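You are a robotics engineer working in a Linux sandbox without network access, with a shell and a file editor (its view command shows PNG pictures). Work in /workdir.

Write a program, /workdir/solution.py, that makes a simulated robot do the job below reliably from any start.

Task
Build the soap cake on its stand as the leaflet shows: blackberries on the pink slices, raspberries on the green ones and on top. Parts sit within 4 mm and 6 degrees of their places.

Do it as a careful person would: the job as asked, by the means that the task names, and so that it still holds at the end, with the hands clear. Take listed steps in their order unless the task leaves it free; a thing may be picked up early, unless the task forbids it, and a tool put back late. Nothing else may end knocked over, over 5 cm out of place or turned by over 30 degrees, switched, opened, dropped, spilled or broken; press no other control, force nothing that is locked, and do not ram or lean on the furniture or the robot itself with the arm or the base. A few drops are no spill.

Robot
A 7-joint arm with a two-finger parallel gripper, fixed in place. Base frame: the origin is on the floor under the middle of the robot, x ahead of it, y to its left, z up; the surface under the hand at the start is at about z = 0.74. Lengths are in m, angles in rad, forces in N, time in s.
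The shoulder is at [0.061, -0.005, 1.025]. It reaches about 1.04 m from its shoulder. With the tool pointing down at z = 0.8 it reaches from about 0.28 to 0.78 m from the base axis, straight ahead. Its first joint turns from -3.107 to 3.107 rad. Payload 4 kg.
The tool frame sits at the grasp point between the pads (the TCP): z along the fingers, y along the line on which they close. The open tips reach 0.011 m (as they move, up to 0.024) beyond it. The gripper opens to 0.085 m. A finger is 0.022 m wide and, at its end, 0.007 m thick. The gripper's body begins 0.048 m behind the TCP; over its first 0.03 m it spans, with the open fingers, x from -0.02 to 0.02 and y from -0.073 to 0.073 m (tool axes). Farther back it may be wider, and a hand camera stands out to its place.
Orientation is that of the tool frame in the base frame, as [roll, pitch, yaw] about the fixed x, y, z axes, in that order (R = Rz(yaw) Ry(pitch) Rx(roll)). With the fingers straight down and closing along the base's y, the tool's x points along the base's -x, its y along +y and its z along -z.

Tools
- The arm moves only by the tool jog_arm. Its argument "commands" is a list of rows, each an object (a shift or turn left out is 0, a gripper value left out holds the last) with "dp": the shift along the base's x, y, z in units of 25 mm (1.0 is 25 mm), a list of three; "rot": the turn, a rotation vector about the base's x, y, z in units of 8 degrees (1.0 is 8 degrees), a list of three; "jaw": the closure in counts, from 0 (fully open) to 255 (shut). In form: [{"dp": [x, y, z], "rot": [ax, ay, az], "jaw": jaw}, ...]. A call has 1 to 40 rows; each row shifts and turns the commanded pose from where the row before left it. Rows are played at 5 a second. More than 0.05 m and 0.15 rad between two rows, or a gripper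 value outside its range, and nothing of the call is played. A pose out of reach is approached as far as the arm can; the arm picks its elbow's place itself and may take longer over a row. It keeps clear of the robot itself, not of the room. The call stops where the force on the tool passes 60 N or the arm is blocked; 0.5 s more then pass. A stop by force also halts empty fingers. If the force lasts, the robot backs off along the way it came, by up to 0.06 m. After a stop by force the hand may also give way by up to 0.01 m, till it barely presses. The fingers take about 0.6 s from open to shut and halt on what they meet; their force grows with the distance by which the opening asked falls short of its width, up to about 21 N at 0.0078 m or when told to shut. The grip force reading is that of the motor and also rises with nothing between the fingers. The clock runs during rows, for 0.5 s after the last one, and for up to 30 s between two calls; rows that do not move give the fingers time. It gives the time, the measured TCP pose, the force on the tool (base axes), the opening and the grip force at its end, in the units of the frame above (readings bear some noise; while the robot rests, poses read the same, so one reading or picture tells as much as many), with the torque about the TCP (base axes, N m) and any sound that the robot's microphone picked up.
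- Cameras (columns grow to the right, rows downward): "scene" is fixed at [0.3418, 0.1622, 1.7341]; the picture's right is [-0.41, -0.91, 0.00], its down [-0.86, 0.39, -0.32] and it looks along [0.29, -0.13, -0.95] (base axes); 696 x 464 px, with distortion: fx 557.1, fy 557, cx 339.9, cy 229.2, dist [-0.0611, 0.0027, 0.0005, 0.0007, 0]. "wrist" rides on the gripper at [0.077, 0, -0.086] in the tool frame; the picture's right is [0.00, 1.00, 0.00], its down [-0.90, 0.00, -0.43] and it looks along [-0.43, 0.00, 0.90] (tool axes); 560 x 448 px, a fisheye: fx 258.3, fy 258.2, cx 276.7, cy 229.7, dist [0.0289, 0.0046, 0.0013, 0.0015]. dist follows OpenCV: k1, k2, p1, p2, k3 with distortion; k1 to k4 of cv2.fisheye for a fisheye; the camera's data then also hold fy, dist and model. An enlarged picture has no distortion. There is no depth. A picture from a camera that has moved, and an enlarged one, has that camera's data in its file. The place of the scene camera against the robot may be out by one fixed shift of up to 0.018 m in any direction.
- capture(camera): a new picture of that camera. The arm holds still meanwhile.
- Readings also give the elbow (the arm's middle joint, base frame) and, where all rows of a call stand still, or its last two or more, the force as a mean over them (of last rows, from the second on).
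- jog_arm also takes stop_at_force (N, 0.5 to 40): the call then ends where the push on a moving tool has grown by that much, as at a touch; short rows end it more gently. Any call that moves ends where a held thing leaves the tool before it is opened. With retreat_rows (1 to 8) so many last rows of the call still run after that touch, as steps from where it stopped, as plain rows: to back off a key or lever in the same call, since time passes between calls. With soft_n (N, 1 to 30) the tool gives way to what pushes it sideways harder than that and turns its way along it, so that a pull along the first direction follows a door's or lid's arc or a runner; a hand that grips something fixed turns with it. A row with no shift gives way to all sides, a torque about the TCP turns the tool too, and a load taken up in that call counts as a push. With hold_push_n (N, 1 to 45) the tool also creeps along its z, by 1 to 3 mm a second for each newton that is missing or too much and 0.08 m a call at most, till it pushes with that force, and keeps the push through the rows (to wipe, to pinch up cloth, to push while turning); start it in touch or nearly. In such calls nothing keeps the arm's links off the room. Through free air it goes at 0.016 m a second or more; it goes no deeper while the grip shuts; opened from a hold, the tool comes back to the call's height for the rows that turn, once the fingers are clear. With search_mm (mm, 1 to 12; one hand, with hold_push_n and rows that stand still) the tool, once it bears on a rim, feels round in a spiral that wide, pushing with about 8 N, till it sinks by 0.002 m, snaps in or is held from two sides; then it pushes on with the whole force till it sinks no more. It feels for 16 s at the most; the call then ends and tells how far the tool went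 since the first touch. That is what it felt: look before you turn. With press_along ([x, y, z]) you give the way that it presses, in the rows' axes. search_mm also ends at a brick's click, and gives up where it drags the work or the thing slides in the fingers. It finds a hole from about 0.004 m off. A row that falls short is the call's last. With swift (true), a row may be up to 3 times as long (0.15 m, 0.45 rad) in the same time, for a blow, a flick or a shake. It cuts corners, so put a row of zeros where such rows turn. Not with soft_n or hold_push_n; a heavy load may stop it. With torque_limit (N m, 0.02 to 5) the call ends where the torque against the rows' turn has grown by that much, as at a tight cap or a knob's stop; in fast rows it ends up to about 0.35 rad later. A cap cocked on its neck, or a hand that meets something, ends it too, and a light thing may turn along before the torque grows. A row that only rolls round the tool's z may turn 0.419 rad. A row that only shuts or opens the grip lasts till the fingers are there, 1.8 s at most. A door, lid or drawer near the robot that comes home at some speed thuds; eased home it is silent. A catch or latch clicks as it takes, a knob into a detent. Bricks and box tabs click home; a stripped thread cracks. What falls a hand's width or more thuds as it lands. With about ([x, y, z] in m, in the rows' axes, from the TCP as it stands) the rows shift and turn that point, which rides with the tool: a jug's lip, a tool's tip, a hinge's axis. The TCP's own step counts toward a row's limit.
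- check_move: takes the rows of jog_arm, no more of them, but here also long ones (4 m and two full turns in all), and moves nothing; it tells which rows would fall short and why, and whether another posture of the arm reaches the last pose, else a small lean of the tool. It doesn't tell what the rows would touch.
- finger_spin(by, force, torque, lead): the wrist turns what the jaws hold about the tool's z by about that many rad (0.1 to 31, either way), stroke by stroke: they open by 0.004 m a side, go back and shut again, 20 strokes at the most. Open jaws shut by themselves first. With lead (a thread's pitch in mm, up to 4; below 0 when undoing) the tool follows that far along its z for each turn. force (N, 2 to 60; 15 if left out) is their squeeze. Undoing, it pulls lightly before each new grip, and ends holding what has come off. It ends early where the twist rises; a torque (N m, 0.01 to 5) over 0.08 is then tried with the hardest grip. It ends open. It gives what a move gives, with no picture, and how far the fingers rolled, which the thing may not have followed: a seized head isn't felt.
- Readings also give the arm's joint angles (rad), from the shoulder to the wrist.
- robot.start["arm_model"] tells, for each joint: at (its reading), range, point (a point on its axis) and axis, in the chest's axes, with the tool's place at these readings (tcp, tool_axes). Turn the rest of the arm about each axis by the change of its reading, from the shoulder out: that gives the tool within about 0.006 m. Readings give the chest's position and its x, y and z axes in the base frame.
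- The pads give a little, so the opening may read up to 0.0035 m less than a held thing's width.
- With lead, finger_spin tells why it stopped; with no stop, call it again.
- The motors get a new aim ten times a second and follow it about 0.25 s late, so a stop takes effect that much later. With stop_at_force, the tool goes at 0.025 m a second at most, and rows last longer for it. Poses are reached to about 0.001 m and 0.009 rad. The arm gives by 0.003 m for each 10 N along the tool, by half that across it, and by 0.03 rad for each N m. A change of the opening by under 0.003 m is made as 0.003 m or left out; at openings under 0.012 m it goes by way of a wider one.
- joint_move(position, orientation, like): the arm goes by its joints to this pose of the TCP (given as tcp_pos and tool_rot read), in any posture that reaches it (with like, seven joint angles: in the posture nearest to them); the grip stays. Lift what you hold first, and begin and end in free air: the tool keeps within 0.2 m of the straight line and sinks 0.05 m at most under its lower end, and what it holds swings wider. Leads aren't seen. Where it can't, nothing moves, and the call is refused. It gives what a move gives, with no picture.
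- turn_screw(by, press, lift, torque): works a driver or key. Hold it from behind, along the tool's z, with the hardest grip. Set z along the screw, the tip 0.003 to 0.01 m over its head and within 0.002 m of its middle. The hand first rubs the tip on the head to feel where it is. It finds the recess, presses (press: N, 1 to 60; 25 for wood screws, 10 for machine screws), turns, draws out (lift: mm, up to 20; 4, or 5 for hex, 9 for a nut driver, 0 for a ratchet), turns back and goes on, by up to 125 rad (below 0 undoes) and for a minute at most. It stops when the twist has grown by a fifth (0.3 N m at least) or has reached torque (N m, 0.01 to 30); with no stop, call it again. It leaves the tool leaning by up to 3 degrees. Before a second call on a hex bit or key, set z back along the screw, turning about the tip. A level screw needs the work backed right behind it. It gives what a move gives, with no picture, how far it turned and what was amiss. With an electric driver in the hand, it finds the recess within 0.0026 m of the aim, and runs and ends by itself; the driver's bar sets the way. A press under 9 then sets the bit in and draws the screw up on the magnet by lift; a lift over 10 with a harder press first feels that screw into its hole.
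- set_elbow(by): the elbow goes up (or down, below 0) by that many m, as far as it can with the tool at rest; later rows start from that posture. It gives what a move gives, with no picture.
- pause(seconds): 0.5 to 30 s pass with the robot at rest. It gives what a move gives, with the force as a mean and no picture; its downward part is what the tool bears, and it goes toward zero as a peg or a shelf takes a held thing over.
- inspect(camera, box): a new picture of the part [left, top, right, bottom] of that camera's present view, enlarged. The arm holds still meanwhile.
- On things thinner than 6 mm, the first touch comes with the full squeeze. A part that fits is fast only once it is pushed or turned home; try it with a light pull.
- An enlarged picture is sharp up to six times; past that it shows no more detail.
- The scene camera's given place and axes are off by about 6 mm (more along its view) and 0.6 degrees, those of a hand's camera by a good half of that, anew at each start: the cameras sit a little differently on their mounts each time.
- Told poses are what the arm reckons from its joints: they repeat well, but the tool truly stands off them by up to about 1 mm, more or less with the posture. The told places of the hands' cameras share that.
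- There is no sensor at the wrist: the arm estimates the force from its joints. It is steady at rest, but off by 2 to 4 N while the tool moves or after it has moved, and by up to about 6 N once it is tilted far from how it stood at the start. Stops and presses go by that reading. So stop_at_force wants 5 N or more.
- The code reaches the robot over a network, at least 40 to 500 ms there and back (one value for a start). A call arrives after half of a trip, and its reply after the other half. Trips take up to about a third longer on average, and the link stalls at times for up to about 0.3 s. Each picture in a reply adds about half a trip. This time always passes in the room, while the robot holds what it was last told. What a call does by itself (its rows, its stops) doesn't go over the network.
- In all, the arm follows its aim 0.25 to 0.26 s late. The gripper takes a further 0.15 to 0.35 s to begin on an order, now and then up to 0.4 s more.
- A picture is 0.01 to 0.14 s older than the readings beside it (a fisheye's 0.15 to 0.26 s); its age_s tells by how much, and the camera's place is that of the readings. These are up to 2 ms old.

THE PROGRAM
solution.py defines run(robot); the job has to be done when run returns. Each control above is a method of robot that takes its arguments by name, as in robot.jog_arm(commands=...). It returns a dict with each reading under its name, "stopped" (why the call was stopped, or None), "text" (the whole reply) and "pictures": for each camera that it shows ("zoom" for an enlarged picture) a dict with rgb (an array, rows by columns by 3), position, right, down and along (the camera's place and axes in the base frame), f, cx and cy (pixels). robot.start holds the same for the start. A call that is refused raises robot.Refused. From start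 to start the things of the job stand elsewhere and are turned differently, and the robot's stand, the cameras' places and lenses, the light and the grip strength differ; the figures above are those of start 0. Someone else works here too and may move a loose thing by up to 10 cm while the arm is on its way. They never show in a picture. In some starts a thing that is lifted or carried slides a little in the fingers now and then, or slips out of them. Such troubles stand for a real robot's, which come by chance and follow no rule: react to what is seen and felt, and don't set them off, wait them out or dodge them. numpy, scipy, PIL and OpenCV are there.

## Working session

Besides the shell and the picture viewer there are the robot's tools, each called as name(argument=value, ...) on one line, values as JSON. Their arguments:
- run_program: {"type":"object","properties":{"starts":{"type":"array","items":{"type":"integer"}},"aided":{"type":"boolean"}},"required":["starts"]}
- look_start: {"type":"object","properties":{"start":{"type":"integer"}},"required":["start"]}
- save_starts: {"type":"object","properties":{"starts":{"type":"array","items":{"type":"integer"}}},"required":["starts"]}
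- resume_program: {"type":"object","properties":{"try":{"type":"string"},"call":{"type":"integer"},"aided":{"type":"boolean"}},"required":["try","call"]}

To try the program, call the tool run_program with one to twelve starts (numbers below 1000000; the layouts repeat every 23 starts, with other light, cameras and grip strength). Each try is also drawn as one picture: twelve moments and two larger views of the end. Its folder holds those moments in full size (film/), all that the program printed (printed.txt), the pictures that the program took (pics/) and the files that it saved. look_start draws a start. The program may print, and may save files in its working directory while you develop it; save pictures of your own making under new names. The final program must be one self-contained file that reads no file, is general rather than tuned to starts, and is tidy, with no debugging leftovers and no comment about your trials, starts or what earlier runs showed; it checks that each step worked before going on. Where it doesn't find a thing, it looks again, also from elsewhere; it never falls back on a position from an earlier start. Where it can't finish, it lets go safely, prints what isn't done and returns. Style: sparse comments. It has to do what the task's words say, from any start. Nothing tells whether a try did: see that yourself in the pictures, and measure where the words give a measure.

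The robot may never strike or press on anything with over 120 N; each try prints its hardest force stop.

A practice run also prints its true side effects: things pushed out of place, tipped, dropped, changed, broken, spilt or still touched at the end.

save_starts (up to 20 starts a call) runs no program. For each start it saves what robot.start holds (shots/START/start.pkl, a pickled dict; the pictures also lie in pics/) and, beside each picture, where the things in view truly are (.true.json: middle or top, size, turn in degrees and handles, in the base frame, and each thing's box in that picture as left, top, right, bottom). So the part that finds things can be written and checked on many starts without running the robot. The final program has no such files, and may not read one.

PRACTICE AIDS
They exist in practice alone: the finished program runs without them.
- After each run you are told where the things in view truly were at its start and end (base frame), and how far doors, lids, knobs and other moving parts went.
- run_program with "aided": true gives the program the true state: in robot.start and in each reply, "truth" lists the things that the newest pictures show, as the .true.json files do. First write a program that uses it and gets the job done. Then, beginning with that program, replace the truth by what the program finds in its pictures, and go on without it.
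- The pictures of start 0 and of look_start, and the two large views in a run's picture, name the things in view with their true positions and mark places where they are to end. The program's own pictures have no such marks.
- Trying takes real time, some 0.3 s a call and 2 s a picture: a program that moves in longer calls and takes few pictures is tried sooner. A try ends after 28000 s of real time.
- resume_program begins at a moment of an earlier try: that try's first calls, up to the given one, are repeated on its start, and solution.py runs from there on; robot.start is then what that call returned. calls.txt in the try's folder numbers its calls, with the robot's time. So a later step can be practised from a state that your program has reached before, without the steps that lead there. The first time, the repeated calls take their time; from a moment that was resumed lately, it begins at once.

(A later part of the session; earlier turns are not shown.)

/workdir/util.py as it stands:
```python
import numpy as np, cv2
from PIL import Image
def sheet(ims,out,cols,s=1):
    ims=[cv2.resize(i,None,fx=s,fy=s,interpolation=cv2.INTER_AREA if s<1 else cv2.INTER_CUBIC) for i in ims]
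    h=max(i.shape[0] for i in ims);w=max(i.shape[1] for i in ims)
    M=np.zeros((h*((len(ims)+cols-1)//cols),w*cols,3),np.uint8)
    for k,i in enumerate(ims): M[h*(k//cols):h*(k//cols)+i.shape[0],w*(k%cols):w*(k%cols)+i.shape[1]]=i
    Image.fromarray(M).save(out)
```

```bash
cd /workdir && cat src/c_bench.py src/d_arm.py
```

```text
# ---------------------------------------------------------------- the bench

CELL = 0.003
PLAN = np.stack(np.mgrid[0.25:0.96:CELL, -0.7:0.7:CELL, 0:1], -1)[:, :, 0]


def disc(radius):
    size = 2 * int(round(radius / CELL)) + 1
    return cv2.getStructuringElement(cv2.MORPH_ELLIPSE, (size, size))


def plan_points(cells):
    """Places on the table for (column, row) cells of the plan."""
    return PLAN[0, 0] + np.c_[cells[:, ::-1] * CELL, np.full(len(cells), TABLE)]


def regions(mask, least_area):
    opened = cv2.morphologyEx(mask.astype(np.uint8), cv2.MORPH_OPEN, disc(0.004))
    outlines = cv2.findContours(opened, cv2.RETR_EXTERNAL, cv2.CHAIN_APPROX_SIMPLE)[0]
    outlines = [o for o in outlines if cv2.contourArea(o) * CELL ** 2 > least_area]
    return sorted(outlines, key=cv2.contourArea, reverse=True)


def plan_colours(views, z):
    """Which colours some view shows at each cell of the plan at this height."""
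    seen = np.array([view.colours_at(PLAN + z * UP) for view in views])
    return [(seen == colour).any(0) for colour in range(HIDDEN)]


def fixture(name, points):
    return Part(Kind(name, OTHER, points), np.eye(4))


def find_stand(views):
    colours = plan_colours(views, TABLE + STAND.height)
    inside, outside = disc(0.084) * 1.0, disc(0.111) - np.pad(disc(0.099), 4) * 1.0
    cake = (colours[STEEL] | colours[PINK] | colours[GREEN] | colours[CREAM]) & ~colours[MAT]
    score = cv2.filter2D(cake * 1.0, -1, inside / inside.sum())
    score += 0.5 * cv2.filter2D(colours[MAT] * 1.0, -1, outside / outside.sum())
    cell = np.unravel_index(score.argmax(), score.shape)
    if score[cell] < 0.9:
        return None
    return Part(STAND, frame(PLAN[cell] + TABLE * UP))


class Place:
    """Where a part belongs, in the axes of the part that carries it."""

    def __init__(self, kind, base, pose):
        self.kind, self.base, self.local = kind, base, pose
        self.part, self.error, self.tries = None, None, 0

    @property
    def pose(self):
        return self.base.part.pose @ self.local

    def miss(self, pose):
        """How much of the tolerance a part with this pose uses."""
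        middle = self.kind.body.middle
        distance = np.linalg.norm(apply(pose, middle) - apply(self.pose, middle))
        angle = tilt_of(pose) if self.kind.round else np.linalg.norm(turn_between(self.pose, pose))
        return max(distance / TOLERANCE, angle / TURN_TOLERANCE)

    def holds(self, part):
        """Whether a part sits well enough; one that is freshly set has to leave a margin."""
        fresh = self.error is None and self.tries < 3
        return self.miss(part.pose) < (1 if not fresh else 0.8 if self.kind in BERRIES else 0.65)

    def accept(self, part):
        self.part, self.error = part, self.miss(part.pose)
        part.pose = shifted(self.pose, (part.pose - self.pose)[:3, 3] * [0.5, 0.5, 0])


def leaflet_steps(stand):
    """The places of the cake, step by step."""
    ground = Place(STAND, None, None)
    ground.part = stand

    def slices(kind, first):
        return [Place(kind, ground, frame(yaw=first + k * np.pi / 2) @ frame((SLICE_RADIUS, 0, STAND_FLOOR)))
                for k in range(4)]

    def on_top(kind, bases):
        return [Place(kind, base, frame((base.kind.seat, 0, base.kind.height))) for base in bases]

    pink, green = slices(PINK_SLICE, 0), slices(GREEN_SLICE, np.pi / 4)
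    core = [Place(CORE, ground, frame(STAND_FLOOR * UP))]
    tier = on_top(TIER, core)
    return [pink, green, core, tier, on_top(BLACKBERRY, pink), on_top(RASPBERRY, green),
            on_top(RASPBERRY, tier)]


class Bench:
    """What stands where."""

    def __init__(self, stand, views):
        self.stand, self.steps = stand, leaflet_steps(stand)
        self.loose, self.trays, self.rims, self.leaflet = [], [], [], []
        self.spare_spot = None
        colours = plan_colours(views, TABLE + TRAY_FLOOR)
        self.mat = cv2.morphologyEx(colours[MAT].astype(np.uint8), cv2.MORPH_OPEN, disc(0.003)) > 0
        self.mat_outline = cv2.convexHull(np.vstack(regions(self.mat, 0.01)))
        self.find_trays(colours[TRAY] | colours[STEEL])
        self.find_leaflet(colours[PAPER])

    def off_mat(self, point):
        cell = (point - PLAN[0, 0])[1::-1] / CELL
        return -cv2.pointPolygonTest(self.mat_outline, tuple(cell), True) * CELL

    def off_trays(self, point):
        foot = np.r_[point[:2], TABLE + TRAY_FLOOR / 2]
        return min([tray.distance(foot) for tray in self.trays] + [1.0])

    def find_trays(self, grey):
        beside_stand = np.linalg.norm((PLAN - self.stand.pose[:3, 3])[..., :2], axis=-1) > 0.108
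        for outline in regions(grey & ~self.mat & beside_stand, 0.025):
            corners = plan_points(cv2.boxPoints(cv2.minAreaRect(outline)))
            middle = corners.mean(0)
            if self.off_mat(middle) > 0:
                continue
            self.trays.append(fixture("tray", np.vstack([corners, corners + TRAY_FLOOR * UP])))
            inner = corners + 0.005 * unit(middle - corners)
            for k in range(4):
                strip = np.array([corners[k], corners[k - 1], inner[k], inner[k - 1]])
                self.rims.append(fixture("rim", np.vstack([strip, strip + 0.01 * UP])))

    def find_leaflet(self, paper):
        """The leaflet stands on its edge nearest to the stand and leans back from there."""
        for outline in regions(paper & ~self.mat, 0.01)[:1]:
            corners = plan_points(cv2.approxPolyDP(cv2.convexHull(outline), 2.5, True)[:, 0])
            sides = np.roll(corners, -1, axis=0) - corners
            normals = np.cross(sides, UP)
            normals *= np.sign(((corners.mean(0) - corners) * normals).sum(1))[:, None]
            k = (normals @ unit(corners.mean(0) - self.stand.pose[:3, 3])).argmax()
            back, along = unit(normals[k]), unit(sides[k])
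            foot = corners[k] + np.array([-0.012 * along, sides[k] + 0.012 * along]) - 0.003 * back
            wedge = np.vstack([foot, foot + 0.14 * back + 0.27 * UP, foot + 0.2 * back])
            self.leaflet = [fixture("leaflet", wedge)]

    @property
    def places(self):
        return [place for step in self.steps for place in step]

    @property
    def cake(self):
        return [self.stand] + [place.part for place in self.places if place.part]

    def move_cake(self, stand_pose):
        motion = stand_pose @ inverse(self.stand.pose)
        for part in self.cake:
            part.pose = motion @ part.pose

    def things(self, but=None):
        return [thing for thing in self.cake + self.loose + self.leaflet if thing is not but]

    def level(self, point):
        """The height of the table or tray under a point."""
        return TABLE + TRAY_FLOOR * (self.off_trays(point) < 0)

    def near(self, points, within, but):
        for thing in self.things(but) + self.rims:
            apart = np.linalg.norm(points[:, :2] - thing.middle[:2], axis=1)
            close = apart < thing.kind.solid.radius + within
            if close.any():
                yield thing, points[close]

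    def clearance(self, points, but=None):
        gaps = [thing.distance(close).min() for thing, close in self.near(points, 0.02, but)]
        return min(gaps + [0.02])

    def rise(self, points, margin, but=None):
        """How far the points have to go up to clear everything by the margin."""
        rises = [thing.exit(close, UP, margin).max() for thing, close in self.near(points, margin, but)]
        return max(rises + [0.0])

    def headroom(self, points, but=None):
        """How far the points have to go up to pass over all things, even ones that were moved."""
        return max(self.rise(points, 0.012, but), TABLE + 0.07 - points[:, 2].min())

    def free_spot(self, near):
        """A place on the mat or a tray with room for a part and the hand."""
        spots = box(np.arange(0.42, 0.67, 0.02), np.arange(-0.3, 0.31, 0.02), [TABLE + 0.008])
        room = np.min([thing.distance(spots) for thing in self.things()]
                      + [rim.distance(spots) + 0.04 for rim in self.rims]
                      + [[0.04 - self.off_mat(spot) for spot in spots]], axis=0)
        spot = spots[(np.minimum(room, 0.1) - 0.04 * np.linalg.norm(spots - near, axis=1)).argmax()]
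        return np.r_[spot[:2], self.level(spot)]

    def explained(self, view, known):
        """The pixels whose colour is that of a known thing there."""
        pixels = np.zeros(view.colours.shape, bool)
        for thing in self.cake[1:] + self.leaflet + known:
            if apply(inverse(view.pose), thing.middle)[2] > 0.05:
                inside = np.zeros(view.colours.shape, np.uint8)
                view.paint(inside, thing.corners, 1, margin=0.002)
                alike = LIKENESS[np.unique(thing.kind.spots[:, 6]).astype(int)].sum(0) > 0.5
                pixels |= (inside > 0) & (alike[view.colours] | (thing in self.leaflet))
        return pixels

    def meet(self, view, pixel):
        """Where a part that shows at the pixel would lie: on the cake or on the table."""
        points = view.on_level(pixel, np.arange(0.16, 0.014, -0.005)[:, None] + TABLE)
        gaps = np.min([thing.distance(points) for thing in self.cake], axis=0)
        return next(iter(points[gaps < 0.008]), points[-1])

    def patches(self, view, colour, known):
        """The middles of the patches of a colour that no known thing accounts for, largest first."""
        size = {PURPLE: 0.012, RED: 0.012, CREAM: 0.04}.get(colour, 0.03)
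        width = int(size * view.f / (view.eye[2] - TABLE))
        mask = ((view.colours == colour) & ~self.explained(view, known)).astype(np.uint8)
        mask = cv2.morphologyEx(mask, cv2.MORPH_OPEN, np.ones((3, 3)))
        if colour != CREAM:
            mask = cv2.morphologyEx(mask, cv2.MORPH_CLOSE, np.ones((width // 2 | 1,) * 2))
        density = cv2.GaussianBlur(mask.astype(np.float32), (0, 0), 0.4 * width)
        middles = []
        for _ in range(10):
            _, top, _, pixel = cv2.minMaxLoc(density)
            if top < 0.25:
                break
            cv2.circle(density, pixel, int(1.3 * width), 0, -1)
            if self.off_mat(view.on_level(np.array(pixel), TABLE + 0.02)) < 0.04:
                middles.append(np.array(pixel))
        return middles

    def identify(self, view, kind, pixel):
        """The part of this kind, upright on the table, that best matches a patch of colour."""
        point = view.on_level(pixel, TABLE + kind.solid.middle[2])
        poses = [frame(np.r_[point[:2], self.level(point)], yaw)
                 for yaw in ([0] if kind.round else np.radians(range(0, 360, 15)))]
        pose, score = best_pose(view, kind, poses, 0.4 * kind.body.radius, 0.1 * kind.body.radius)
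        part = Part(kind, pose)
        part.match = 0.0
        if score > 0.5:
            edges = fit([part], [view], np.array([0.005, 0.005, 0, 0, 0, 0.1]), reaches=(0.004, 0.003))
            share, seen = colour_share([view], part)
            part.match = share * (0.5 + 0.5 * edges) * min(1, 0.2 + seen) * (1 - spill(view, part))
        return part

    def take_stock(self, view, least):
        """Brings the list of loose parts up to date with the upright ones that a view shows."""
        for part in list(self.loose):
            share, seen = colour_share([view], part, self.things(but=part))
            if share < 0.3 and seen > 0.6:
                self.loose.remove(part)
        for colour in (GREEN, PINK, PURPLE, RED, CREAM):
            for pixel in self.patches(view, colour, [part for part in self.loose if part.match > 0.85]):
                found = [self.identify(view, kind, pixel) for kind in KINDS if kind.colour == colour]
                part = max(found, key=lambda part: part.match)
                if part.match > least:
                    self.add(part)

    def add(self, part):
        """Lists a loose part unless something surer is in its place."""
        rivals = [thing for thing in self.things()
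                  if thing.distance(part.middle) < 0.003 or part.distance(thing.middle) < 0.003]
        if all(rival in self.loose and rival.match < part.match for rival in rivals):
            self.loose = [other for other in self.loose if other not in rivals] + [part]

    def next_places(self):
        """The empty places of the first step that isn't done."""
        for step in self.steps:
            empty = [place for place in step if not place.part]
            if empty:
                return empty
        return []

    def parts_for(self, place):
        """The parts for a place. The raspberry that lies apart from the trays is kept for the top."""
        parts = [part for part in self.loose if part.kind is place.kind]
        if place.kind is RASPBERRY and len(parts) > 1:
            if self.spare_spot is None:
                self.spare_spot = max((part.middle for part in parts), key=self.off_trays)
            parts.sort(key=lambda part: np.linalg.norm(part.middle - self.spare_spot))
            return parts[:1] if place.base.kind is TIER else parts[1:]
        return parts

    def neighbours(self, parts):
        return [other for other in self.loose if other not in parts
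                and any(np.linalg.norm(other.middle - part.middle) < 0.09 for part in parts)]

    def lacks(self, kind):
        """Whether fewer parts of a kind are known to lie about than the cake still needs."""
        needed = sum(place.kind is kind and not place.part for place in self.places)
        return sum(part.kind is kind for part in self.loose) < needed


# ---------------------------------------------------------------- the arm

SHOULDER = np.array([0.06, 0.0, 1.025])
UPPER_ARM, FOREARM, HAND_LENGTH = 0.421, 0.314, 0.31
FULL_OPENING, JAW_COUNT = 0.0853, 0.000335


class Surprise(Exception):
    """Things are not as expected, so the robot has to look again."""


class Stuck(Exception):
    """The robot knows no way to go on."""


def hand(position, heading=0.0, lean=0.0, roll=0.0):
    """A tool pose with the fingers down and the camera toward the heading."""
    return frame(position, heading, -lean, roll) @ FLIP


def bearing(point):
    return np.arctan2(point[1], point[0] - SHOULDER[0])


def hand_coordinates(tool):
    """The arguments of hand(), with the heading as the last joint has to take it."""
    heading, pitch, roll = Rotation.from_matrix((tool @ FLIP)[:3, :3]).as_euler("ZYX")
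    ahead = bearing(tool[:3, 3])
    return np.r_[tool[:3, 3], ahead + wrap(heading - ahead), -pitch, roll]


def strain(tool):
    """How near a pose is to what the arm can do with its elbow up; 1 is the limit."""
    wrist = tool[:3, 3] - HAND_LENGTH * tool[:3, 2] - SHOULDER
    span = np.linalg.norm(wrist)
    cosine = (FOREARM ** 2 + span ** 2 - UPPER_ARM ** 2) / (2 * FOREARM * span)
    slope = np.arcsin(wrist[2] / span) - np.arccos(np.clip(cosine, -1, 1))
    forearm = np.cos(slope) * unit(wrist * [1, 1, 0]) + np.sin(slope) * UP
    bend = np.arccos(forearm @ tool[:3, 2])
    axis = np.cross(forearm, tool[:3, 2])
    roll = np.arctan2(axis @ tool[:3, 0], -axis @ tool[:3, 1])
    return max((span - 0.6) / 0.108, (0.45 - span) / 0.15, abs(bend - 1.15) / 0.83, abs(roll) / 2.9)


def between(start, end, step=0.03):
    """Poses from start to end that are a row apart, turning the way the wrist can."""
    start, end = hand_coordinates(start), hand_coordinates(end)
    rows = max(np.linalg.norm((end - start)[:3]) / step, abs(end - start)[3:].sum() / 0.135)
    return [hand(c[:3], *c[3:]) for c in np.linspace(start, end, int(rows) + 2)]


class Arm:
    def __init__(self, robot):
        self.robot, self.state = robot, robot.start
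        self.camera = Camera(robot.start["pictures"]["wrist"], self.pose)

    @property
    def pose(self):
        return frame(self.state["tcp_pos"], *self.state["tool_rot"][::-1])

    @property
    def opening(self):
        return self.state["grip_width"]

    def unwind(self):
        """Takes the posture in which the wrist can turn equally far both ways."""
        self.state = self.robot.joint_move(position=[0.5, 0.0, 1.05], orientation=[np.pi, 0.0, 0.0],
                                           like=[0.0, 0.6, 0.0, 1.4, 0.0, 1.1, 0.0])

    def raise_elbow(self):
        """Keeps the elbow over the arm, clear of the things beside the robot."""
        wrist = self.pose[:3, 3] - HAND_LENGTH * self.pose[:3, 2]
        sideways = unit(np.cross(wrist - SHOULDER, UP))
        if abs((self.state["elbow"] - SHOULDER) @ sideways) > 0.05:
            self.state = self.robot.set_elbow(by=0.2)

    def follow(self, poses, step=0.045, **options):
        """Goes through the poses in one call; false if it was stopped on the way."""
        rows = []
        for last, pose in zip([self.pose] + poses, poses):
            shift, turn = pose[:3, 3] - last[:3, 3], turn_between(last, pose)
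            count = int(max(np.linalg.norm(shift) / step, np.linalg.norm(turn) / 0.148)) + 1
            rows += count * [{"dp": (shift / count / 0.025).tolist(),
                              "rot": (turn / count / np.radians(8)).tolist()}]
        self.state = self.robot.jog_arm(commands=rows, **options)
        return not self.state["stopped"]

    def feel_to(self, pose, step=0.005):
        """Goes slowly to the pose; false if it met something."""
        step = max(step, np.linalg.norm(pose[:3, 3] - self.pose[:3, 3]) / 35)
        return self.follow([pose, pose], step, stop_at_force=7)

    def settle(self, pose, point, within):
        """Corrects till a point that rides with the tool is where the pose puts it."""
        for _ in range(8):
            miss = (apply(self.pose, point) - apply(pose, point)) * [1, 1, 0.5]
            if np.linalg.norm(miss) < within and np.linalg.norm(turn_between(self.pose, pose)) < 0.012:
                break
            if not self.feel_to(pose):
                return False
        return True

    def set_opening(self, opening):
        if abs(opening - self.opening) > 0.002:
            jaw = int(np.clip(round((FULL_OPENING - opening) / JAW_COUNT), 0, 255))
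            self.state = self.robot.jog_arm(commands=[{"jaw": jaw}, {}])

    def enlarge(self, window):
        reply = self.robot.inspect(camera="wrist", box=window)
        return View(self.camera, reply["pictures"]["zoom"], self.pose, self.opening)

    def look_at(self, points):
        return self.enlarge(self.camera.window(self.pose, points))

    def viewpoint(self, point, distance, heading, lean):
        """A tool pose, leaning back toward the robot, from which the point shows clear of the fingers."""
        tool = hand((0, 0, 0), bearing(point) + heading)
        tool = shifted(tool, point - apply(tool @ self.camera.mount, distance * unit(np.array([0, -0.1, 1]))))
        axis = np.cross(unit((point - SHOULDER) * [1, 1, 0]), UP)
        return twist(np.r_[0, 0, 0, lean * axis], point) @ tool
```

```bash
cd /workdir && cat src/e_plan.py src/z_debug.py
```

```text
# ---------------------------------------------------------------- planning grips

HOVER, PLAY, RELEASE = 0.07, 0.012, 0.008
TURNS = np.radians(range(0, 360, 20))


def closing_turns(kind):
    return TURNS if kind.round else (-np.pi / 2, np.pi / 2)


def top_grips(kind):
    """Tool poses, in the part's axes, that hold it from above, each with a cost."""
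    leans = (0, 0.15, 0.3, 0.45, 0.6) if kind.round else (0, -0.15, 0.15, -0.3, 0.3)
    for turn, lean in itertools.product(closing_turns(kind), leans):
        aside = 0.009 * np.sin(lean)
        depth = (kind.grip_depth - (0.011 - abs(aside)) * abs(np.sin(lean))) / np.cos(lean)
        pads = hand((kind.grip_height + kind.grip_depth) * UP, turn, lean)
        grip = pads @ frame((aside, 0, depth - tip_depth(kind.width)))
        yield grip, 3 * abs(lean)
        if kind in BERRIES and not lean:
            yield shifted(grip, (RING_HEIGHT + 0.001 - kind.grip_height) * UP), 20


def slanting_grips(kind):
    """Tool poses that hold a part by its middle from any side, for one that has fallen over."""
    leans = np.radians(range(0, 360, 15))
    for turn, lean, depth in itertools.product(closing_turns(kind), leans, (0.008, 0.002, -0.003)):
        pads = hand(kind.solid.middle, turn, lean)
        yield pads @ frame((0, 0, depth - tip_depth(kind.width))), 3 - 200 * depth


def way_out(tool):
    """The steepest way along which open fingers leave a part."""
    return unit(UP - tool[2, 1] * tool[:3, 1])


class Planner:
    def __init__(self, bench, camera):
        self.bench, self.camera = bench, camera

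    def effort(self, part, pose, grip, play):
        """How awkward it is to hold the part so at this pose; infinite where it can't be done."""
        tool = pose @ grip
        if tool[2, 2] > -0.3:
            return np.inf
        reach = max(strain(tool), strain(shifted(tool, HOVER * way_out(tool))))
        if reach > 1:
            return np.inf
        points = apply(tool, np.vstack([hand_points(part.kind.width + more) for more in (0, play)]))
        gap = self.bench.clearance(points, but=part)
        if gap < 0.0004 or points[:, 2].min() < self.bench.level(pose[:3, 3]) + 0.001:
            return np.inf
        eye = (tool @ self.camera.mount)[:3, 3]
        hidden = screened(eye, apply(pose, part.kind.body.corners), self.bench.things(but=part)).mean()
        return reach ** 2 + reach ** 8 + 0.004 / gap + 2 * hidden

    def seat(self, part, grip, places):
        """The least effort of setting the part in one of the places, that place and the pose in it."""
        best = np.inf, None, None
        if grip[2, 2] > -0.75:
            return best
        above = 0.0
        if part.kind in BERRIES:
            above = max(RING_HEIGHT + 0.0012 - apply(grip, hand_points(part.kind.width))[:, 2].min(), 0)
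        for place, turn in itertools.product(places, TURNS if part.kind.round else [0]):
            pose = frame(above * UP, turn)
            effort = self.effort(part, place.pose @ pose, grip, RELEASE)
            if effort < best[0]:
                best = effort, place, pose
        return best

    def rest(self, part, grip, spot):
        """The least effort of setting the part down at a spot, upright if it can be, and that pose."""
        best = np.inf, None
        for tilt, yaw in itertools.product((0, np.pi / 2, -np.pi / 2), TURNS):
            if tilt and best[0] < 20:
                break
            pose = frame(spot, yaw) @ twist(np.r_[0, 0, 0, tilt * grip[:3, 1]])
            pose = shifted(pose, (spot[2] - apply(pose, part.kind.solid.corners)[:, 2].min()) * UP)
            effort = self.effort(part, pose, grip, RELEASE) + 20 * abs(tilt)
            if not part.kind.round:
                effort += 2 * abs(np.sin(yaw - bearing(spot)))
            if effort < best[0]:
                best = effort, pose
        return best

    def possible_grips(self, parts, family):
        options = [(self.effort(part, part.pose, grip, PLAY) + cost, part, grip)
                   for part in parts for grip, cost in family(part.kind)]
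        return sorted((option for option in options if option[0] < np.inf), key=lambda option: option[0])

    def choose(self, places):
        """The part to take next and the grip on it.

        Where none can go straight to its place, one is to be set down better, or else one in its way."""
        parts = self.bench.parts_for(places[0])
        options = self.possible_grips(parts, top_grips)
        totals = [effort + self.seat(part, grip, places)[0] for effort, part, grip in options[:10]]
        if min(totals, default=np.inf) == np.inf:
            fallen = [part for part in parts if tilt_of(part.pose) > 0.3]
            options = options[:10] + self.possible_grips(fallen, slanting_grips)[:60]
            options = options or self.possible_grips(self.bench.neighbours(parts), top_grips)[:10]
            totals = [effort + self.rest(part, grip, self.bench.free_spot(part.middle))[0]
                      for effort, part, grip in options]
        if min(totals, default=np.inf) == np.inf:
            raise Stuck(f"no {places[0].kind.name} can be taken")
        return options[np.argmin(totals)][1:]




# DEBUG TAIL
import pickle, time, traceback
_LOG = open("log.txt", "w")
_NOTES, _PICS, _JOB = [], [], []
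np.set_printoptions(suppress=True, linewidth=220, precision=2)


def _fmt(v):
    if isinstance(v, (float, np.floating)):
        return f"{v:.4g}" if abs(v) < 0.1 else f"{v:.2f}"
    if isinstance(v, (np.ndarray, list)):
        return "[" + " ".join(f"{x:.1f}" for x in np.ravel(v)) + "]"
    return str(v)


def note(tag, view=None, parts=(), **values):
    job = _JOB[0]
    name = parts[0].kind.name if parts else ""
    where = (parts[0].middle * 1000).round(1).tolist() if parts else ""
    print(f"c{_Spy.calls} {tag} {'v%d' % view.index if view else ''} {name} {where}",
          *[f"{k}={_fmt(v)}" for k, v in values.items()], file=_LOG, flush=True)
    _NOTES.append(dict(tag=tag, call=_Spy.calls, view=view and view.index, values=values,
                       parts=[(p.kind.name, p.pose) for p in parts], in_hand=job.in_hand,
                       cake=job.bench and [(p.kind.name, p.pose) for p in job.bench.cake],
                       loose=job.bench and [(p.kind.name, p.pose) for p in job.bench.loose],
                       held=job.held and (job.held.kind.name, job.held.pose)))


class _Spy:
    calls = 0

    def __init__(self, robot):
        self.robot, self.start, self.Refused = robot, robot.start, robot.Refused

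    def __getattr__(self, name):
        def call(**kw):
            if _Spy.calls > 950:
                raise RuntimeError("too many calls")
            reply = getattr(self.robot, name)(**kw)
            _Spy.calls += 1
            if name == "inspect":
                pic = dict(reply["pictures"]["zoom"])
                pic["rgb"] = cv2.imencode(".png", pic["rgb"])[1]
                _PICS.append(dict(pic=pic, truth=reply.get("truth"), w=_JOB[0].arm.opening))
            elif reply.get("stopped") or "sound" in reply["text"]:
                print(f"c{_Spy.calls}   STOP {name}", reply["stopped"], reply["tcp_pos"], reply["force"],
                      [l for l in reply["text"].split("\n") if "sound" in l], file=_LOG, flush=True)
            if "tcp_pos" in reply:
                _NOTES.append(dict(tag="call", name=name, call=_Spy.calls, kw=kw,
                                   reply={k: v for k, v in reply.items() if k not in ("pictures", "truth", "text")}))
            return reply
        return call


_view_init, _job_init, _run = View.__init__, Job.__init__, run


def _vinit(self, *a):
    _view_init(self, *a)
    self.index = len(_PICS) - 1


def _jinit(self, robot):
    _JOB.append(self)
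    _job_init(self, robot)


View.__init__, Job.__init__ = _vinit, _jinit


def run(robot):
    t0 = time.process_time()
    try:
        _run(_Spy(robot))
    except Exception:
        traceback.print_exc(file=_LOG)
        print("CRASH")
    cam = _JOB[0].arm.camera
    print("calls", _Spy.calls, "pics", len(_PICS), "cpu", round(time.process_time() - t0), "sim", _JOB[0].arm.state["time_s"], file=_LOG, flush=True)
    pickle.dump(dict(notes=_NOTES, pics=_PICS, camera=dict(vars(cam))), open("log.pkl", "wb"))
```

```bash
cd /workdir && cat src/f_job.py
```

```text
# ---------------------------------------------------------------- the job

LOOKOUTS = [(0.46, 0.15), (0.62, 0.32), (0.70, 0.05), (0.64, -0.28), (0.46, -0.25)]
MORE_LOOKOUTS = [(0.56, -0.08), (0.70, -0.14), (0.69, 0.22), (0.52, 0.42), (0.40, 0.30), (0.40, 0.0),
                 (0.52, -0.38)]
OVERVIEW = [117, 50, 437, 370]
LOOKOUT_HEIGHT, CAMERA_DOWN = 1.05, 0.44


def ball(centre, radius):
    return centre + radius * np.vstack([np.eye(3), -np.eye(3)])


class Job:
    def __init__(self, robot):
        self.arm = Arm(robot)
        self.bench = self.planner = None
        self.held = self.in_hand = None
        self.last_seen = self.arm.pose[:3, 3]
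        self.unchecked = self.cake_lost = False
        self.stops = 0

    # -- moving and looking

    def outline(self):
        """Points on the hand and on what it holds, in tool axes."""
        points = hand_points(self.arm.opening)
        if self.held:
            points = np.vstack([points, apply(self.in_hand, self.held.kind.solid.corners)])
        return points

    def check_hold(self):
        if self.held and self.arm.opening < self.held.kind.width - 0.005:
            name, self.held = self.held.kind.name, None
            self.last_seen, self.unchecked = self.arm.pose[:3, 3], True
            raise Surprise(f"the {name} slipped out of the fingers")

    def travel(self, goal):
        """Goes straight up, over all things and straight down to the goal."""
        path = between(self.arm.pose, goal)
        heights = np.array([pose[2, 3] for pose in path]) + 0.03 * self.stops
        if self.bench:
            outline = self.outline()
            heights += [self.bench.headroom(apply(pose, outline)) for pose in path]
        apart = abs(np.arange(len(path)) - np.arange(len(path))[:, None])
        heights = (heights - 0.02 * np.maximum(apart - 1, 0)).max(1)
        path = [shifted(pose, (z - pose[2, 3]) * UP) for pose, z in zip(path, heights)]
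        path = path[:1] + path + [path[-1], goal, goal]
        for leg in np.array_split(path, len(path) // 20 + 1):
            self.arm.raise_elbow()
            arrived = self.arm.follow(list(leg))
            self.check_hold()
            if not arrived:
                self.stops += 1
                self.unchecked = True
                raise (Surprise if self.stops < 3 else Stuck)(f"the arm was {self.arm.state['stopped']}")

    def overview(self, spot):
        self.travel(hand((*spot, LOOKOUT_HEIGHT), 0, CAMERA_DOWN))
        if not self.held:
            self.arm.set_opening(FULL_OPENING)
        return self.arm.enlarge(OVERVIEW)

    def look_round(self, point, radius):
        """Views of a place from three sides."""
        arm, views = self.arm, []
        first = np.copysign(2.0, wrap(hand_coordinates(arm.pose)[3] - bearing(point)))
        for heading in (first, 0, -first):
            for lean in (0, 0.15, 0.3, 0.45, 0.6):
                tool = arm.viewpoint(point, 0.12 + radius, heading, lean)
                tool = shifted(tool, self.bench.headroom(apply(tool, self.outline())) * UP)
                if strain(tool) < 1:
                    self.travel(tool)
                    views.append(arm.look_at(ball(point, radius)))
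                    break
        return views

    # -- finding things

    def calibrate_on(self, stand):
        """Finds how the camera sits and where exactly the stand is; false if that fails."""
        arm, views = self.arm, []
        centre = stand.pose[:3, 3] + STAND.height * UP
        for distance, heading, lean in ((0.26, 0, 0), (0.22, -1.7, 0), (0.2, 0, CAMERA_DOWN),
                                        (0.2, 0, -0.1), (0.22, 1.7, 0)):
            self.travel(arm.viewpoint(centre, distance, heading, lean))
            views.append(arm.look_at(centre + circle(0.115)))
        edges = calibrate(arm.camera, stand, views)
        stand.pose = frame(stand.pose[:3, 3], rib_yaw(stand, views))
        note("calibrated", views[0], [stand], edges=edges, yaw=np.degrees(yaw_of(stand.pose)))
        return edges > 0.4

    def prepare(self):
        """Looks the bench over."""
        camera = self.arm.camera
        self.arm.unwind()
        for spots in (LOOKOUTS, LOOKOUTS + MORE_LOOKOUTS):
            camera.error = np.eye(4)
            views = [self.overview(spot) for spot in spots]
            camera.balance(views)
            stand = find_stand(views)
            if stand and self.calibrate_on(stand):
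                break
        else:
            raise Stuck("the stand is not to be seen")
        self.bench = Bench(stand, views)
        self.planner = Planner(self.bench, camera)
        for view in views:
            self.bench.take_stock(view, 0.6)
        return True

    def find_cake(self):
        """Finds the stand anew, with what is built on it."""
        bench = self.bench
        stand = (find_stand([self.overview(spot) for spot in LOOKOUTS])
                 or find_stand([self.overview(spot) for spot in MORE_LOOKOUTS]))
        if not stand:
            raise Stuck("the stand is not to be seen")
        bench.move_cake(frame(stand.pose[:3, 3], yaw_of(bench.stand.pose)))
        views = self.look_round(stand.middle, 0.12)
        fit([stand], views, np.array([0.01, 0.01, 0, 0, 0, 0]), reaches=(0.012, 0.008, 0.004, 0.002))
        turns = np.radians(np.arange(-44, 45, 0.5))
        poses = np.array([frame(stand.pose[:3, 3], yaw_of(bench.stand.pose) + turn) for turn in turns])
        scores = sum(agreement(view, part.kind, poses @ inverse(bench.stand.pose) @ part.pose)[0]
                     for view in views for part in bench.cake if part.kind in SLICES)
        empty = frame(stand.pose[:3, 3], rib_yaw(stand, views))
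        bench.move_cake(poses[scores.argmax()] if bench.cake[1:] else empty)
        note("found cake", views[0], bench.cake, yaw=np.degrees(yaw_of(bench.stand.pose)))
        self.cake_lost, self.unchecked = False, True

    def search(self, kind):
        """Looks from more and more places till enough parts of a kind are found."""
        bench = self.bench
        first = np.clip(self.last_seen[:2] - [0.07, 0], [0.40, -0.36], [0.66, 0.38])
        spots = [first] + sorted(LOOKOUTS, key=lambda spot: np.linalg.norm(spot - first)) + MORE_LOOKOUTS
        for least in (0.8, 0.6):
            tried = []
            for spot in spots:
                if not bench.lacks(kind):
                    return
                view = self.overview(spot)
                bench.take_stock(view, least)
                note("search", view, bench.loose, kind=kind.name, lacks=bench.lacks(kind))
                for pixel in bench.patches(view, kind.colour, bench.loose):
                    point = bench.meet(view, pixel)
                    if bench.lacks(kind) and all(np.linalg.norm(point - other) > 0.03 for other in tried):
                        tried.append(point)
                        self.locate(kind, point, least - 0.2)
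        if bench.lacks(kind):
            raise Stuck(f"a {kind.name} is not to be found")

    def locate(self, kind, point, least):
        """Finds a part near a point, however it lies."""
        bench = self.bench
        views = self.look_round(point, kind.solid.radius + 0.035)
        rays = []
        for view in views:
            view.colours[bench.explained(view, bench.loose)] = HIDDEN
            pixels = np.argwhere(view.colours == kind.colour)[:, ::-1]
            if len(pixels) > 100:
                rays.append((view.eye, unit(view.rays(np.median(pixels, axis=0)))))
        if len(rays) < 2:
            return
        across = [np.eye(3) - np.outer(ray, ray) for _, ray in rays]
        centre = np.linalg.solve(sum(across), sum(a @ eye for a, (eye, _) in zip(across, rays)))
        parts = [Part(kind, pose) for pose in any_poses(views, kind, centre)]
        for view in views:
            view.sort_colours()
        spread, others = np.array([0.004] * 3 + [0.1 * (kind not in BERRIES)] * 3), bench.things()[1:]
        for part in parts:
            fit([part], views, spread, others=others)
            edges = fit([part], views, spread, reaches=(0.003, 0.0015), others=others)
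            part.match = colour_share(views, part, others)[0] * (0.4 + 0.6 * edges)
        part = max(parts, key=lambda part: part.match)
        note("locate", views[0], [part], match=part.match, tilt=np.degrees(tilt_of(part.pose)), n=len(views))
        if part.match > least:
            bench.add(part)

    def sight(self, part, span):
        """Finds a loose part anew from close by."""
        kind, others = part.kind, self.bench.things(but=part)
        self.last_seen = part.middle
        view = self.arm.look_at(ball(part.middle, kind.solid.radius + span))
        turning = not kind.round or tilt_of(part.pose) > 0.3
        poses = spun(part.pose, part.middle, np.radians([-16, -8, 0, 8, 16] if turning else [0]))
        part.pose = best_pose(view, kind, poses, span, span / 4, others=others)[0]
        edges = fit([part], [view], np.array([0.003, 0.003, 0, 0, 0, 0.1 * turning]), others=others)
        share = colour_share([view], part, others)[0]
        note("sight", view, [part], share=share, edges=edges)
        if min(share, edges) < 0.4 or share + edges < 1.2:
            self.bench.loose.remove(part)
            raise Surprise(f"the {kind.name} is not where it was")

    def sight_held(self, view):
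        """Finds how the held part sits in the fingers.

        The distance of a round part shows poorly, so it is corrected only after a clear slide."""
        part, others = self.held, self.bench.things()
        part.pose = view.tool @ self.in_hand
        before = part.pose  # dbg
        middle = part.middle
        sight, closing = unit(middle - view.eye), view.tool[:3, 1]
        axes = np.array([unit(np.cross(closing, sight)), closing, sight])
        start = best_pose(view, part.kind, [part.pose], 0.009, 0.003, axes[:2] * [[1], [0]], others)[0]
        start = start if np.linalg.norm(start - part.pose) > 0.003 else part.pose
        pitch = 0.05 * (part.kind not in BERRIES)
        free = None  # dbg
        for depth in (0,) if part.kind in BERRIES else (0.004, 0):
            part.pose = start
            edges = fit([part], [view], np.array([0.004, 0.001, depth, 0, pitch, 0]), axes.T, others=others)
            free = (part.middle - middle) @ sight * 1000 if depth else free  # dbg
            if part.kind in SLICES or np.linalg.norm(part.middle - middle) > 0.0035:
                break
        self.in_hand = inverse(view.tool) @ part.pose
        note("held", view, [part], edges=edges, share=colour_share([view], part, others)[0], free=free, shift=(part.middle - middle) @ view.tool[:3, :3] * 1000, pitch=np.degrees(turn_between(before, part.pose) @ closing))
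        return edges > 0.3

    def sight_cake(self, views):
        """Finds where the cake stands as seen from here."""
        bench = self.bench
        guides = [part for part in bench.cake if part.kind in (STAND, *SLICES)]
        others = [thing for thing in bench.things() + [self.held] if thing and thing not in guides]
        guides = [Part(part.kind, part.pose) for part in guides]
        edges = fit(guides, views, np.array([0.002, 0.002, 0.0001, 0, 0, 0]), others=others)
        note("cake", views[0], guides, edges=edges, shift=(guides[0].pose - bench.stand.pose)[:3, 3] * 1000)
        if edges < 0.3:
            self.cake_lost = True
            raise Surprise("the stand is not where it was")
        bench.move_cake(shifted(guides[0].pose, 0.5 * (TABLE - guides[0].pose[2, 3]) * UP))

    # -- checking

    def measure(self, place, views):
        """The part in a place as the views show it; None if it isn't there."""
        kind, others = place.kind, self.bench.things(but=place.part)
        part = Part(kind, place.part.pose)
        if kind in BERRIES:
            part.pose = best_pose(views[0], kind, [part.pose], 0.009, 0.003, others=others)[0]
        height = 0.002 * (len(views) > 1 or kind in SLICES)
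        tilt, turn = 0.02 * (kind not in BERRIES), 0.03 * (kind in SLICES)
        edges = fit([part], views, np.array([0.003, 0.003, height, tilt, tilt, turn]), others=others)
        share, seen = colour_share(views, part, others)
        note("measure", views[0], [part], n=len(views), edges=edges, share=share, seen=seen, miss=(inverse(place.pose) @ part.pose)[:3, 3] * 1000, used=place.miss(part.pose))
        return part if share * (0.4 + 0.6 * edges) > 0.45 or seen < 0.15 else None

    def check_cake(self):
        """Looks at the cake from all sides; what is not in its place counts as loose again."""
        bench = self.bench
        views = self.look_round(bench.stand.pose[:3, 3] + 0.09 * UP, 0.1)
        self.sight_cake(views)
        for place in [place for place in bench.places if place.part]:
            self.last_seen = place.part.middle
            part = place.base.part and self.measure(place, views)
            place.part = None
            if not part:
                note("misplaced", views[0], [], kind=place.kind.name)  # dbg
                continue
            laden = any(other.part for other in bench.places if other.base is place)
            if place.holds(part) or laden or not self.planner.possible_grips([part], top_grips):
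                place.accept(part)
            else:
                note("misplaced", views[0], [part], used=place.miss(part.pose))
                bench.loose.append(part)
        self.unchecked = False

    # -- handling

    def pick(self, part, grip):
        arm, kind = self.arm, part.kind

        def tool(height):
            return shifted(part.pose @ grip, height * way_out(part.pose @ grip))

        arm.set_opening(min(arm.opening, kind.width + PLAY))
        self.travel(tool(HOVER))
        arm.set_opening(kind.width + PLAY)
        self.sight(part, 0.012)
        for height in (HOVER / 2, 0):
            if not arm.feel_to(tool(height)):
                arm.follow([tool(HOVER)] * 2)
                self.bench.loose.remove(part)
                raise Surprise("the fingers met something")
            self.sight(part, 0.006)
        arm.settle(tool(0), np.zeros(3), 0.0012)
        arm.set_opening(0)
        self.bench.loose.remove(part)
        if abs(arm.opening - kind.width) > 0.003:
            note("bad grip", opening=arm.opening)
            arm.set_opening(max(arm.opening + RELEASE, kind.width + PLAY))
            arm.follow([tool(HOVER)] * 2)
            raise Surprise(f"the {kind.name} is not held well")
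        meant, seen = inverse(grip), inverse(arm.pose) @ part.pose
        middle = apply(meant, kind.solid.middle)
        slack = np.r_[apply(seen, kind.solid.middle) - middle, turn_between(meant, seen)]
        self.held, self.in_hand = part, twist(slack * [1, 0, 1, 0, 1, 0], middle) @ meant
        note("gripped", opening=arm.opening, slack=slack[:3] * 1000, lean=np.arccos(-grip[2, 2]))

    def let_go(self):
        """Opens a little and lifts the hand off the part."""
        arm, part = self.arm, self.held
        part.pose = arm.pose @ self.in_hand
        arm.set_opening(part.kind.width + RELEASE)
        self.held = None
        arm.follow([shifted(arm.pose, 0.04 * UP)] * 2, 0.015)
        return part

    def put(self, place, seat):
        """Brings the held part down into its place; false if it would not go in."""
        arm, kind = self.arm, place.kind

        def tool(height, nudge=0.0):
            pose = place.pose @ seat @ inverse(self.in_hand)
            return shifted(pose, height * UP + nudge * unit(np.cross(pose[:3, 1], UP)))

        body = apply(place.pose @ seat, kind.body.corners)
        entry = self.bench.rise(body + 0.003 * UP, 0.003) + 0.003
        self.travel(tool(entry + 0.012))
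        place.tries += 1
        for nudge in np.array([0, 0, 1, -1]) * (0.0012 if kind in SLICES else 0.002):
            view = arm.look_at(np.vstack([ball(arm.pose[:3, 3], 0.03), place.pose[:3, 3] + circle(0.09)]))
            if not self.sight_held(view):
                return False
            self.sight_cake([view])
            if self.planner.effort(self.held, place.pose @ seat, inverse(self.in_hand), RELEASE) == np.inf:
                return False
            foot = self.in_hand[:3, 3]
            clear = arm.settle(tool(entry, nudge), foot, 0.0007)
            if clear and kind in SLICES:
                clear = arm.settle(tool(0.007, nudge), foot, 0.0005)
            if clear:
                arm.feel_to(tool(0 if kind in BERRIES else -0.001, nudge), 0.002)
            self.check_hold()
            note("put", short=(arm.pose - tool(0))[:3, 3] * 1000, entry=entry * 1000)
            if arm.pose[2, 3] < tool(0.0022 if place.tries < 2 else 0.0035)[2, 3]:
                return True
            arm.follow([tool(entry + 0.012)] * 2, 0.015)
            self.check_hold()
        return False

    def set_aside(self):
        """Stands the held part on a free spot."""
        arm, part = self.arm, self.held
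        spot = self.bench.free_spot(arm.pose[:3, 3])
        pose = self.planner.rest(part, inverse(self.in_hand), spot)[1]
        if pose is None:
            pose = arm.pose @ self.in_hand
            pose[:3, 3] = spot
        self.travel(shifted(pose @ inverse(self.in_hand), HOVER * UP))
        self.sight_held(arm.look_at(ball(arm.pose[:3, 3], 0.05)))
        tool = pose @ inverse(self.in_hand)
        lowest = apply(tool, self.outline())[:, 2].min()
        if arm.feel_to(shifted(tool, (spot[2] + 0.008 - lowest) * UP)):
            arm.feel_to(shifted(tool, (spot[2] - 0.002 - lowest) * UP), 0.002)
        self.check_hold()
        self.last_seen = self.let_go().middle
        note("aside", None, [part], tilt=np.degrees(tilt_of(part.pose)))
        if tilt_of(part.pose) < 0.2:
            part.pose = frame(np.r_[part.pose[:2, 3], spot[2]], yaw_of(part.pose))
            self.bench.loose.append(part)

    def fetch(self, places):
        """Takes a part for one of the places, unless one turns out to be in its place."""
        self.search(places[0].kind)
        for place, part in itertools.product(places, self.bench.loose):
            if part.kind is place.kind and place.holds(part):
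                self.bench.loose.remove(part)
                place.accept(part)
                return
        self.pick(*self.planner.choose(places))

    def deliver(self, places):
        """Sets the held part in one of the places and looks how it sits, or else sets it aside."""
        places = [place for place in places if place.kind is self.held.kind]
        _, place, seat = self.planner.seat(self.held, inverse(self.in_hand), places)
        if not (place and self.put(place, seat)):
            self.unchecked |= place is not None
            self.set_aside()
            return
        place.part = self.let_go()
        place.part.pose, place.error = place.pose, None
        view = self.arm.look_at(place.pose[:3, 3] + circle(0.08))
        self.sight_cake([view])
        part = self.measure(place, [view])
        self.unchecked |= len(places) == 1 or not (part and place.holds(part))

    def advance(self):
        """Does the next thing that is due; true once the cake is done."""
        places = self.bench.next_places()
        if self.cake_lost:
            self.find_cake()
        elif self.held:
            self.deliver(places)
        elif self.unchecked:
            self.check_cake()
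        elif places:
            self.fetch(places)
        else:
            return True
        return False

    def withdraw(self):
        """Puts down what is still held and takes the hand clear."""
        if self.held:
            self.set_aside()
        self.travel(hand((*LOOKOUTS[0], LOOKOUT_HEIGHT)))
        return True

    def report(self):
        if not self.bench:
            print("Not done: nothing of the cake is built.")
            return
        faults = [f"a {place.kind.name} is {'out of place' if place.part else 'missing'}"
                  for place in self.bench.places if not place.part or (place.error or 0) > 1]
        print(f"Not done: {', '.join(faults)}." if faults else "The cake is built.")


def persist(robot, action, tries):
    """Repeats an action till it is done; false if it can't be."""
    for _ in range(tries):
        try:
            if action():
                return True
        except Surprise as surprise:
            note("surprise", why=str(surprise))
            print(f"Looking again: {surprise}.")
        except (Stuck, robot.Refused) as problem:
            note("stuck", why=str(problem))
            print(f"Giving up: {problem}.")
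            break
    return False


def run(robot):
    job = Job(robot)
    if persist(robot, job.prepare, 3):
        persist(robot, job.advance, 150)
    persist(robot, job.withdraw, 3)
    job.report()
```

```bash
cd /workdir && cp -r src src_015 && cat x1.py ed.py ev.sh t15.py && cat dev.py
```

```text
def shots(job, part, tag):
    arm = job.arm
    for heading, lean in ((0, 0.44), (0, -0.35), (1.0, -0.2), (2.0, 0), (-2.0, 0), (-1.0, -0.2), (0, 0.9)):
        tool = hand((0, 0, 0), bearing(part.middle) + heading, lean)
        tool = shifted(tool, part.middle - apply(tool @ arm.camera.mount, np.array([0, 0, 0.15])))
        if strain(tool) > 1.05:
            continue
        job.travel(tool)
        note(tag, arm.look_at(ball(part.middle, 0.015)), [part])


def truth_of(job, part):
    view = job.arm.look_at(ball(part.middle, 0.05))
    t = min(_PICS[-1]["truth"], key=lambda t: np.linalg.norm(np.array(t["centre"]) - part.middle))
    return t


def _run(robot):
    job = Job(robot)
    job.prepare()
    arm, bench = job.arm, job.bench
    spot = bench.stand.pose[:3, 3] * [1, 1, 0] + (TABLE + STAND_FLOOR) * UP
    FLOOR = spot[2]
    bench.stand.pose = shifted(bench.stand.pose, -0.006 * UP)
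    for kind in [BLACKBERRY if abs(robot.start["tcp_pos"][0] - 0.4893) < 0.001 else RASPBERRY]:
        part = min((p for p in bench.loose if p.kind is kind), key=lambda p: np.linalg.norm(p.middle[:2] - [0.7, 0.2 if kind is RASPBERRY else -0.15]))
        job.pick(*job.planner.possible_grips([part], top_grips)[0][1:])
        bench.free_spot = lambda near: np.array(spot)
        job.set_aside()
        job.overview(spot[:2])
        for z in (0.0015,):
            grip = hand((0, 0, z + tip_depth(0.02)), 0)
            part.pose = frame(part.pose[:3, 3])
            job.travel(shifted(part.pose @ grip, 0.03 * UP))
            arm.set_opening(0.032)
            job.sight(part, 0.012)
            arm.feel_to(part.pose @ grip)
            arm.settle(part.pose @ grip, np.zeros(3), 0.0006)
            z0 = arm.pose[2, 3]
            arm.set_opening(0)
            note("probe", z=(z0 - FLOOR - tip_depth(0.02)) * 1000, opening=arm.opening, rose=(arm.pose[2, 3] - z0) * 1000)
            arm.set_opening(0.032)
            arm.follow([shifted(arm.pose, 0.03 * UP)] * 2)
            t = truth_of(job, part)
            note("truth", c=np.array(t["centre"]) * 1000, tilt=t["tilt"], yaw=t["yaw"])
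            if t["tilt"] > 10:
                break
        if t["tilt"] < 10:
            grip = hand((0, 0, 0.002), 0, -0.6) @ frame((-0.008, 0, -tip_depth(0.02)))
            grip = shifted(grip, (0.0015 - apply(grip, hand_points(0.02))[:, 2].min()) * UP)
            job.sight = lambda *a: None
            job.pick(part, grip)
            tool = hand(arm.pose[:3, 3] + 0.05 * UP, 0, 0.8)
            job.travel(tool)
            lowest = apply(tool, job.outline())[:, 2].min()
            arm.feel_to(shifted(tool, (FLOOR + 0.002 - lowest) * UP))
            job.let_go()
            t = truth_of(job, part)
            note("truth", c=np.array(t["centre"]) * 1000, tilt=t["tilt"], yaw=t["yaw"])
        part.pose = frame(np.r_[t["centre"][:2], FLOOR])
        if part not in bench.loose:
            bench.loose.append(part)
        job.overview(spot[:2])
        shots(job, part, "lying")
def sub(path, old, new):
    path='/workdir/src/'+path+'.py'
    s=open(path).read(); assert s.count(old)==1,(path,old,s.count(old)); open(path,'w').write(s.replace(old,new))
#!/bin/bash
# events of runs
for d in "$@"; do echo "== $d: $(tail -1 runs/$d/log.txt)"; grep -E "surprise|misplaced|aside|locate|stuck|bad grip|Error|sound|left the|blocked|passed" runs/$d/log.txt | sed -e 's/; the commanded pose.*got//' -e 's/  */ /g' | cut -c1-${W:-130} | head -${N:-10}; done
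from dev import *
# truth of the cake at each three-view check
for run in sys.argv[1:]:
    R=Run(run); last=None
    M=[n for n in R.tagged('measure') if n['values']['n']==3]
    vs=sorted({n['view'] for n in M})
    for v in vs:
        T={tuple(t['centre']):t for k in range(3) for t in R.D['pics'][v+k]['truth'] or []}.values(); out=[]
        for n in M:
            if n['view']!=v or 'berry' not in n['parts'][0][0]: continue
            p=n['parts'][0][1][:3,3]; t=min(T,key=lambda t:np.linalg.norm(np.array(t['centre'])-p-[0,0,0.0105]))
            e=(p+[0,0,0.0105]-t['centre'])*1000
            if np.linalg.norm(e)<12 and (np.linalg.norm(e[:2])>1.6 or t['tilt'] or n['values']['used']>0.6): out.append(f"e={e} tilt={t['tilt']} z={t['centre'][2]} used={n['values']['used']:.2f}")
        if out: print(run,v,out)
import pickle, sys, glob, time
import numpy as np, cv2
from util import sheet
np.set_printoptions(suppress=True,linewidth=200,precision=1)
for f in sorted(glob.glob('/workdir/src/[a-y]_*.py')): exec(compile(open(f).read(),f,'exec'))
PAL=np.array([(120,80,60),(110,110,110),(130,170,210),(255,255,255),(255,240,120),(255,130,170),(0,200,100),(220,0,0),(110,0,200),(0,80,80),(0,0,0)],np.uint8)
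def tool_of(l): return frame(l['tcp'],*l['rot'][::-1])
def start_camera(s):
    d=pickle.load(open(f'/workdir/shots/{s%23}/start.pkl','rb')); return Camera(d['pictures']['wrist'],frame(d['tcp_pos'],*d['tool_rot'][::-1]))
def dots(im,px,col,r=1.0,s=1):
    for u in px: cv2.circle(im,tuple(np.round(np.clip((u+.5)*s-.5,-2000,3000)*16).astype(int)),int(16*r),col,-1,cv2.LINE_AA,4)
    return im
def overlay(view,rgb,parts,others=(),s=1):
    im=cv2.resize(rgb,None,fx=s,fy=s,interpolation=cv2.INTER_CUBIC) if s!=1 else rgb.copy()
    for p in parts:
        P,o=model_edges(view,p,[q for q in (*parts,*others) if q is not p]); dots(im,view.pixels(P),(255,255,0),s=s)
    for c in cv2.findContours(view.hidden,cv2.RETR_LIST,cv2.CHAIN_APPROX_NONE)[0]: cv2.polylines(im,[(c*s).astype(np.int32)],True,(0,255,255))
    return im
def load9(s):
    D=pickle.load(open(f'/workdir/runs/009_start{s}/log.pkl','rb')); cam=start_camera(s)
    h=np.vstack([log_colours(l['pic']['rgb'])[0][::4,::4].reshape(-1,2) for l in D['log'][:5]]); m=np.array([0.24,-0.15])
    for r in (0.15,0.1,0.06,0.04): m=np.median(h[np.linalg.norm(h-m,axis=1)<r],0)
    cam.cast[:]=m
    t=[t for t in D['truth'] if t['name']=='cake stand'][0]
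    V=[View(cam,l['pic'],tool_of(l),l['w']) for l in D['log']]
    for v,l in zip(V,D['log']): v.rgb=l['pic']['rgb']
    st=Part(STAND,frame(np.r_[t['centre'][:2],0.74])); calibrate(cam,st,V[6:])
    return D,cam,V,st,t
KIND={k.name:k for k in KINDS+(STAND,)}
class Run:
        if not path.startswith('runs'): path='runs/'+path
        s.D=pickle.load(open(f'/workdir/{path}/log.pkl','rb')); s.cam=Camera.__new__(Camera); vars(s.cam).update(s.D['camera']); s.notes=s.D['notes']
        C={n['call']:n['reply'] for n in s.notes if n['tag']=='call'}; s.tools=[]; r=None
        for c in range(1,max(C)+3):
            if c in C: r=C[c]
            else: s.tools.append(frame(r['tcp_pos'],*r['tool_rot'][::-1]))
    def recal(s):
        n=s.tagged('calibrated'); t=[t for t in s.view(5).truth or [] if t['name']=='cake stand']
        st=s.parts(n[0]['parts'])[0] if n else Part(STAND,frame(np.r_[t[0]['centre'][:2],0.74]))
        s.cam.error=np.eye(4); V=[s.view(i) for i in range(5,10)]; calibrate(s.cam,st,V); st.pose=frame(st.pose[:3,3],rib_yaw(st,V)); s.stand=st; s.tstand=t and t[0]; return s
    def view(s,i):
        e=s.D['pics'][i]; pic=dict(e['pic']); pic['rgb']=cv2.imdecode(pic['rgb'],1); v=View(s.cam,pic,s.tools[i],e['w']); v.rgb=pic['rgb']; v.truth=e['truth']; v.index=i; return v
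    def tagged(s,*tags): return [n for n in s.notes if n['tag'] in tags]
    def parts(s,l): return [Part(KIND[k],p) for k,p in l or []]
    def show(s,n,size=None):
        v=s.view(n['view']); P=s.parts(n['parts']); others=[q for q in s.parts(n['cake'])+s.parts(n['loose'])+s.parts(n['held'] and [n['held']]) if all(np.abs(q.middle-p.middle).max()>0.006 for p in P)]
        im=overlay(v,v.rgb,P,others); cv2.putText(im,f"v{n['view']} {n['tag']}",(5,20),0,0.6,(255,255,255),2)
        return cv2.resize(im,(size,size),interpolation=cv2.INTER_AREA) if size else im
```

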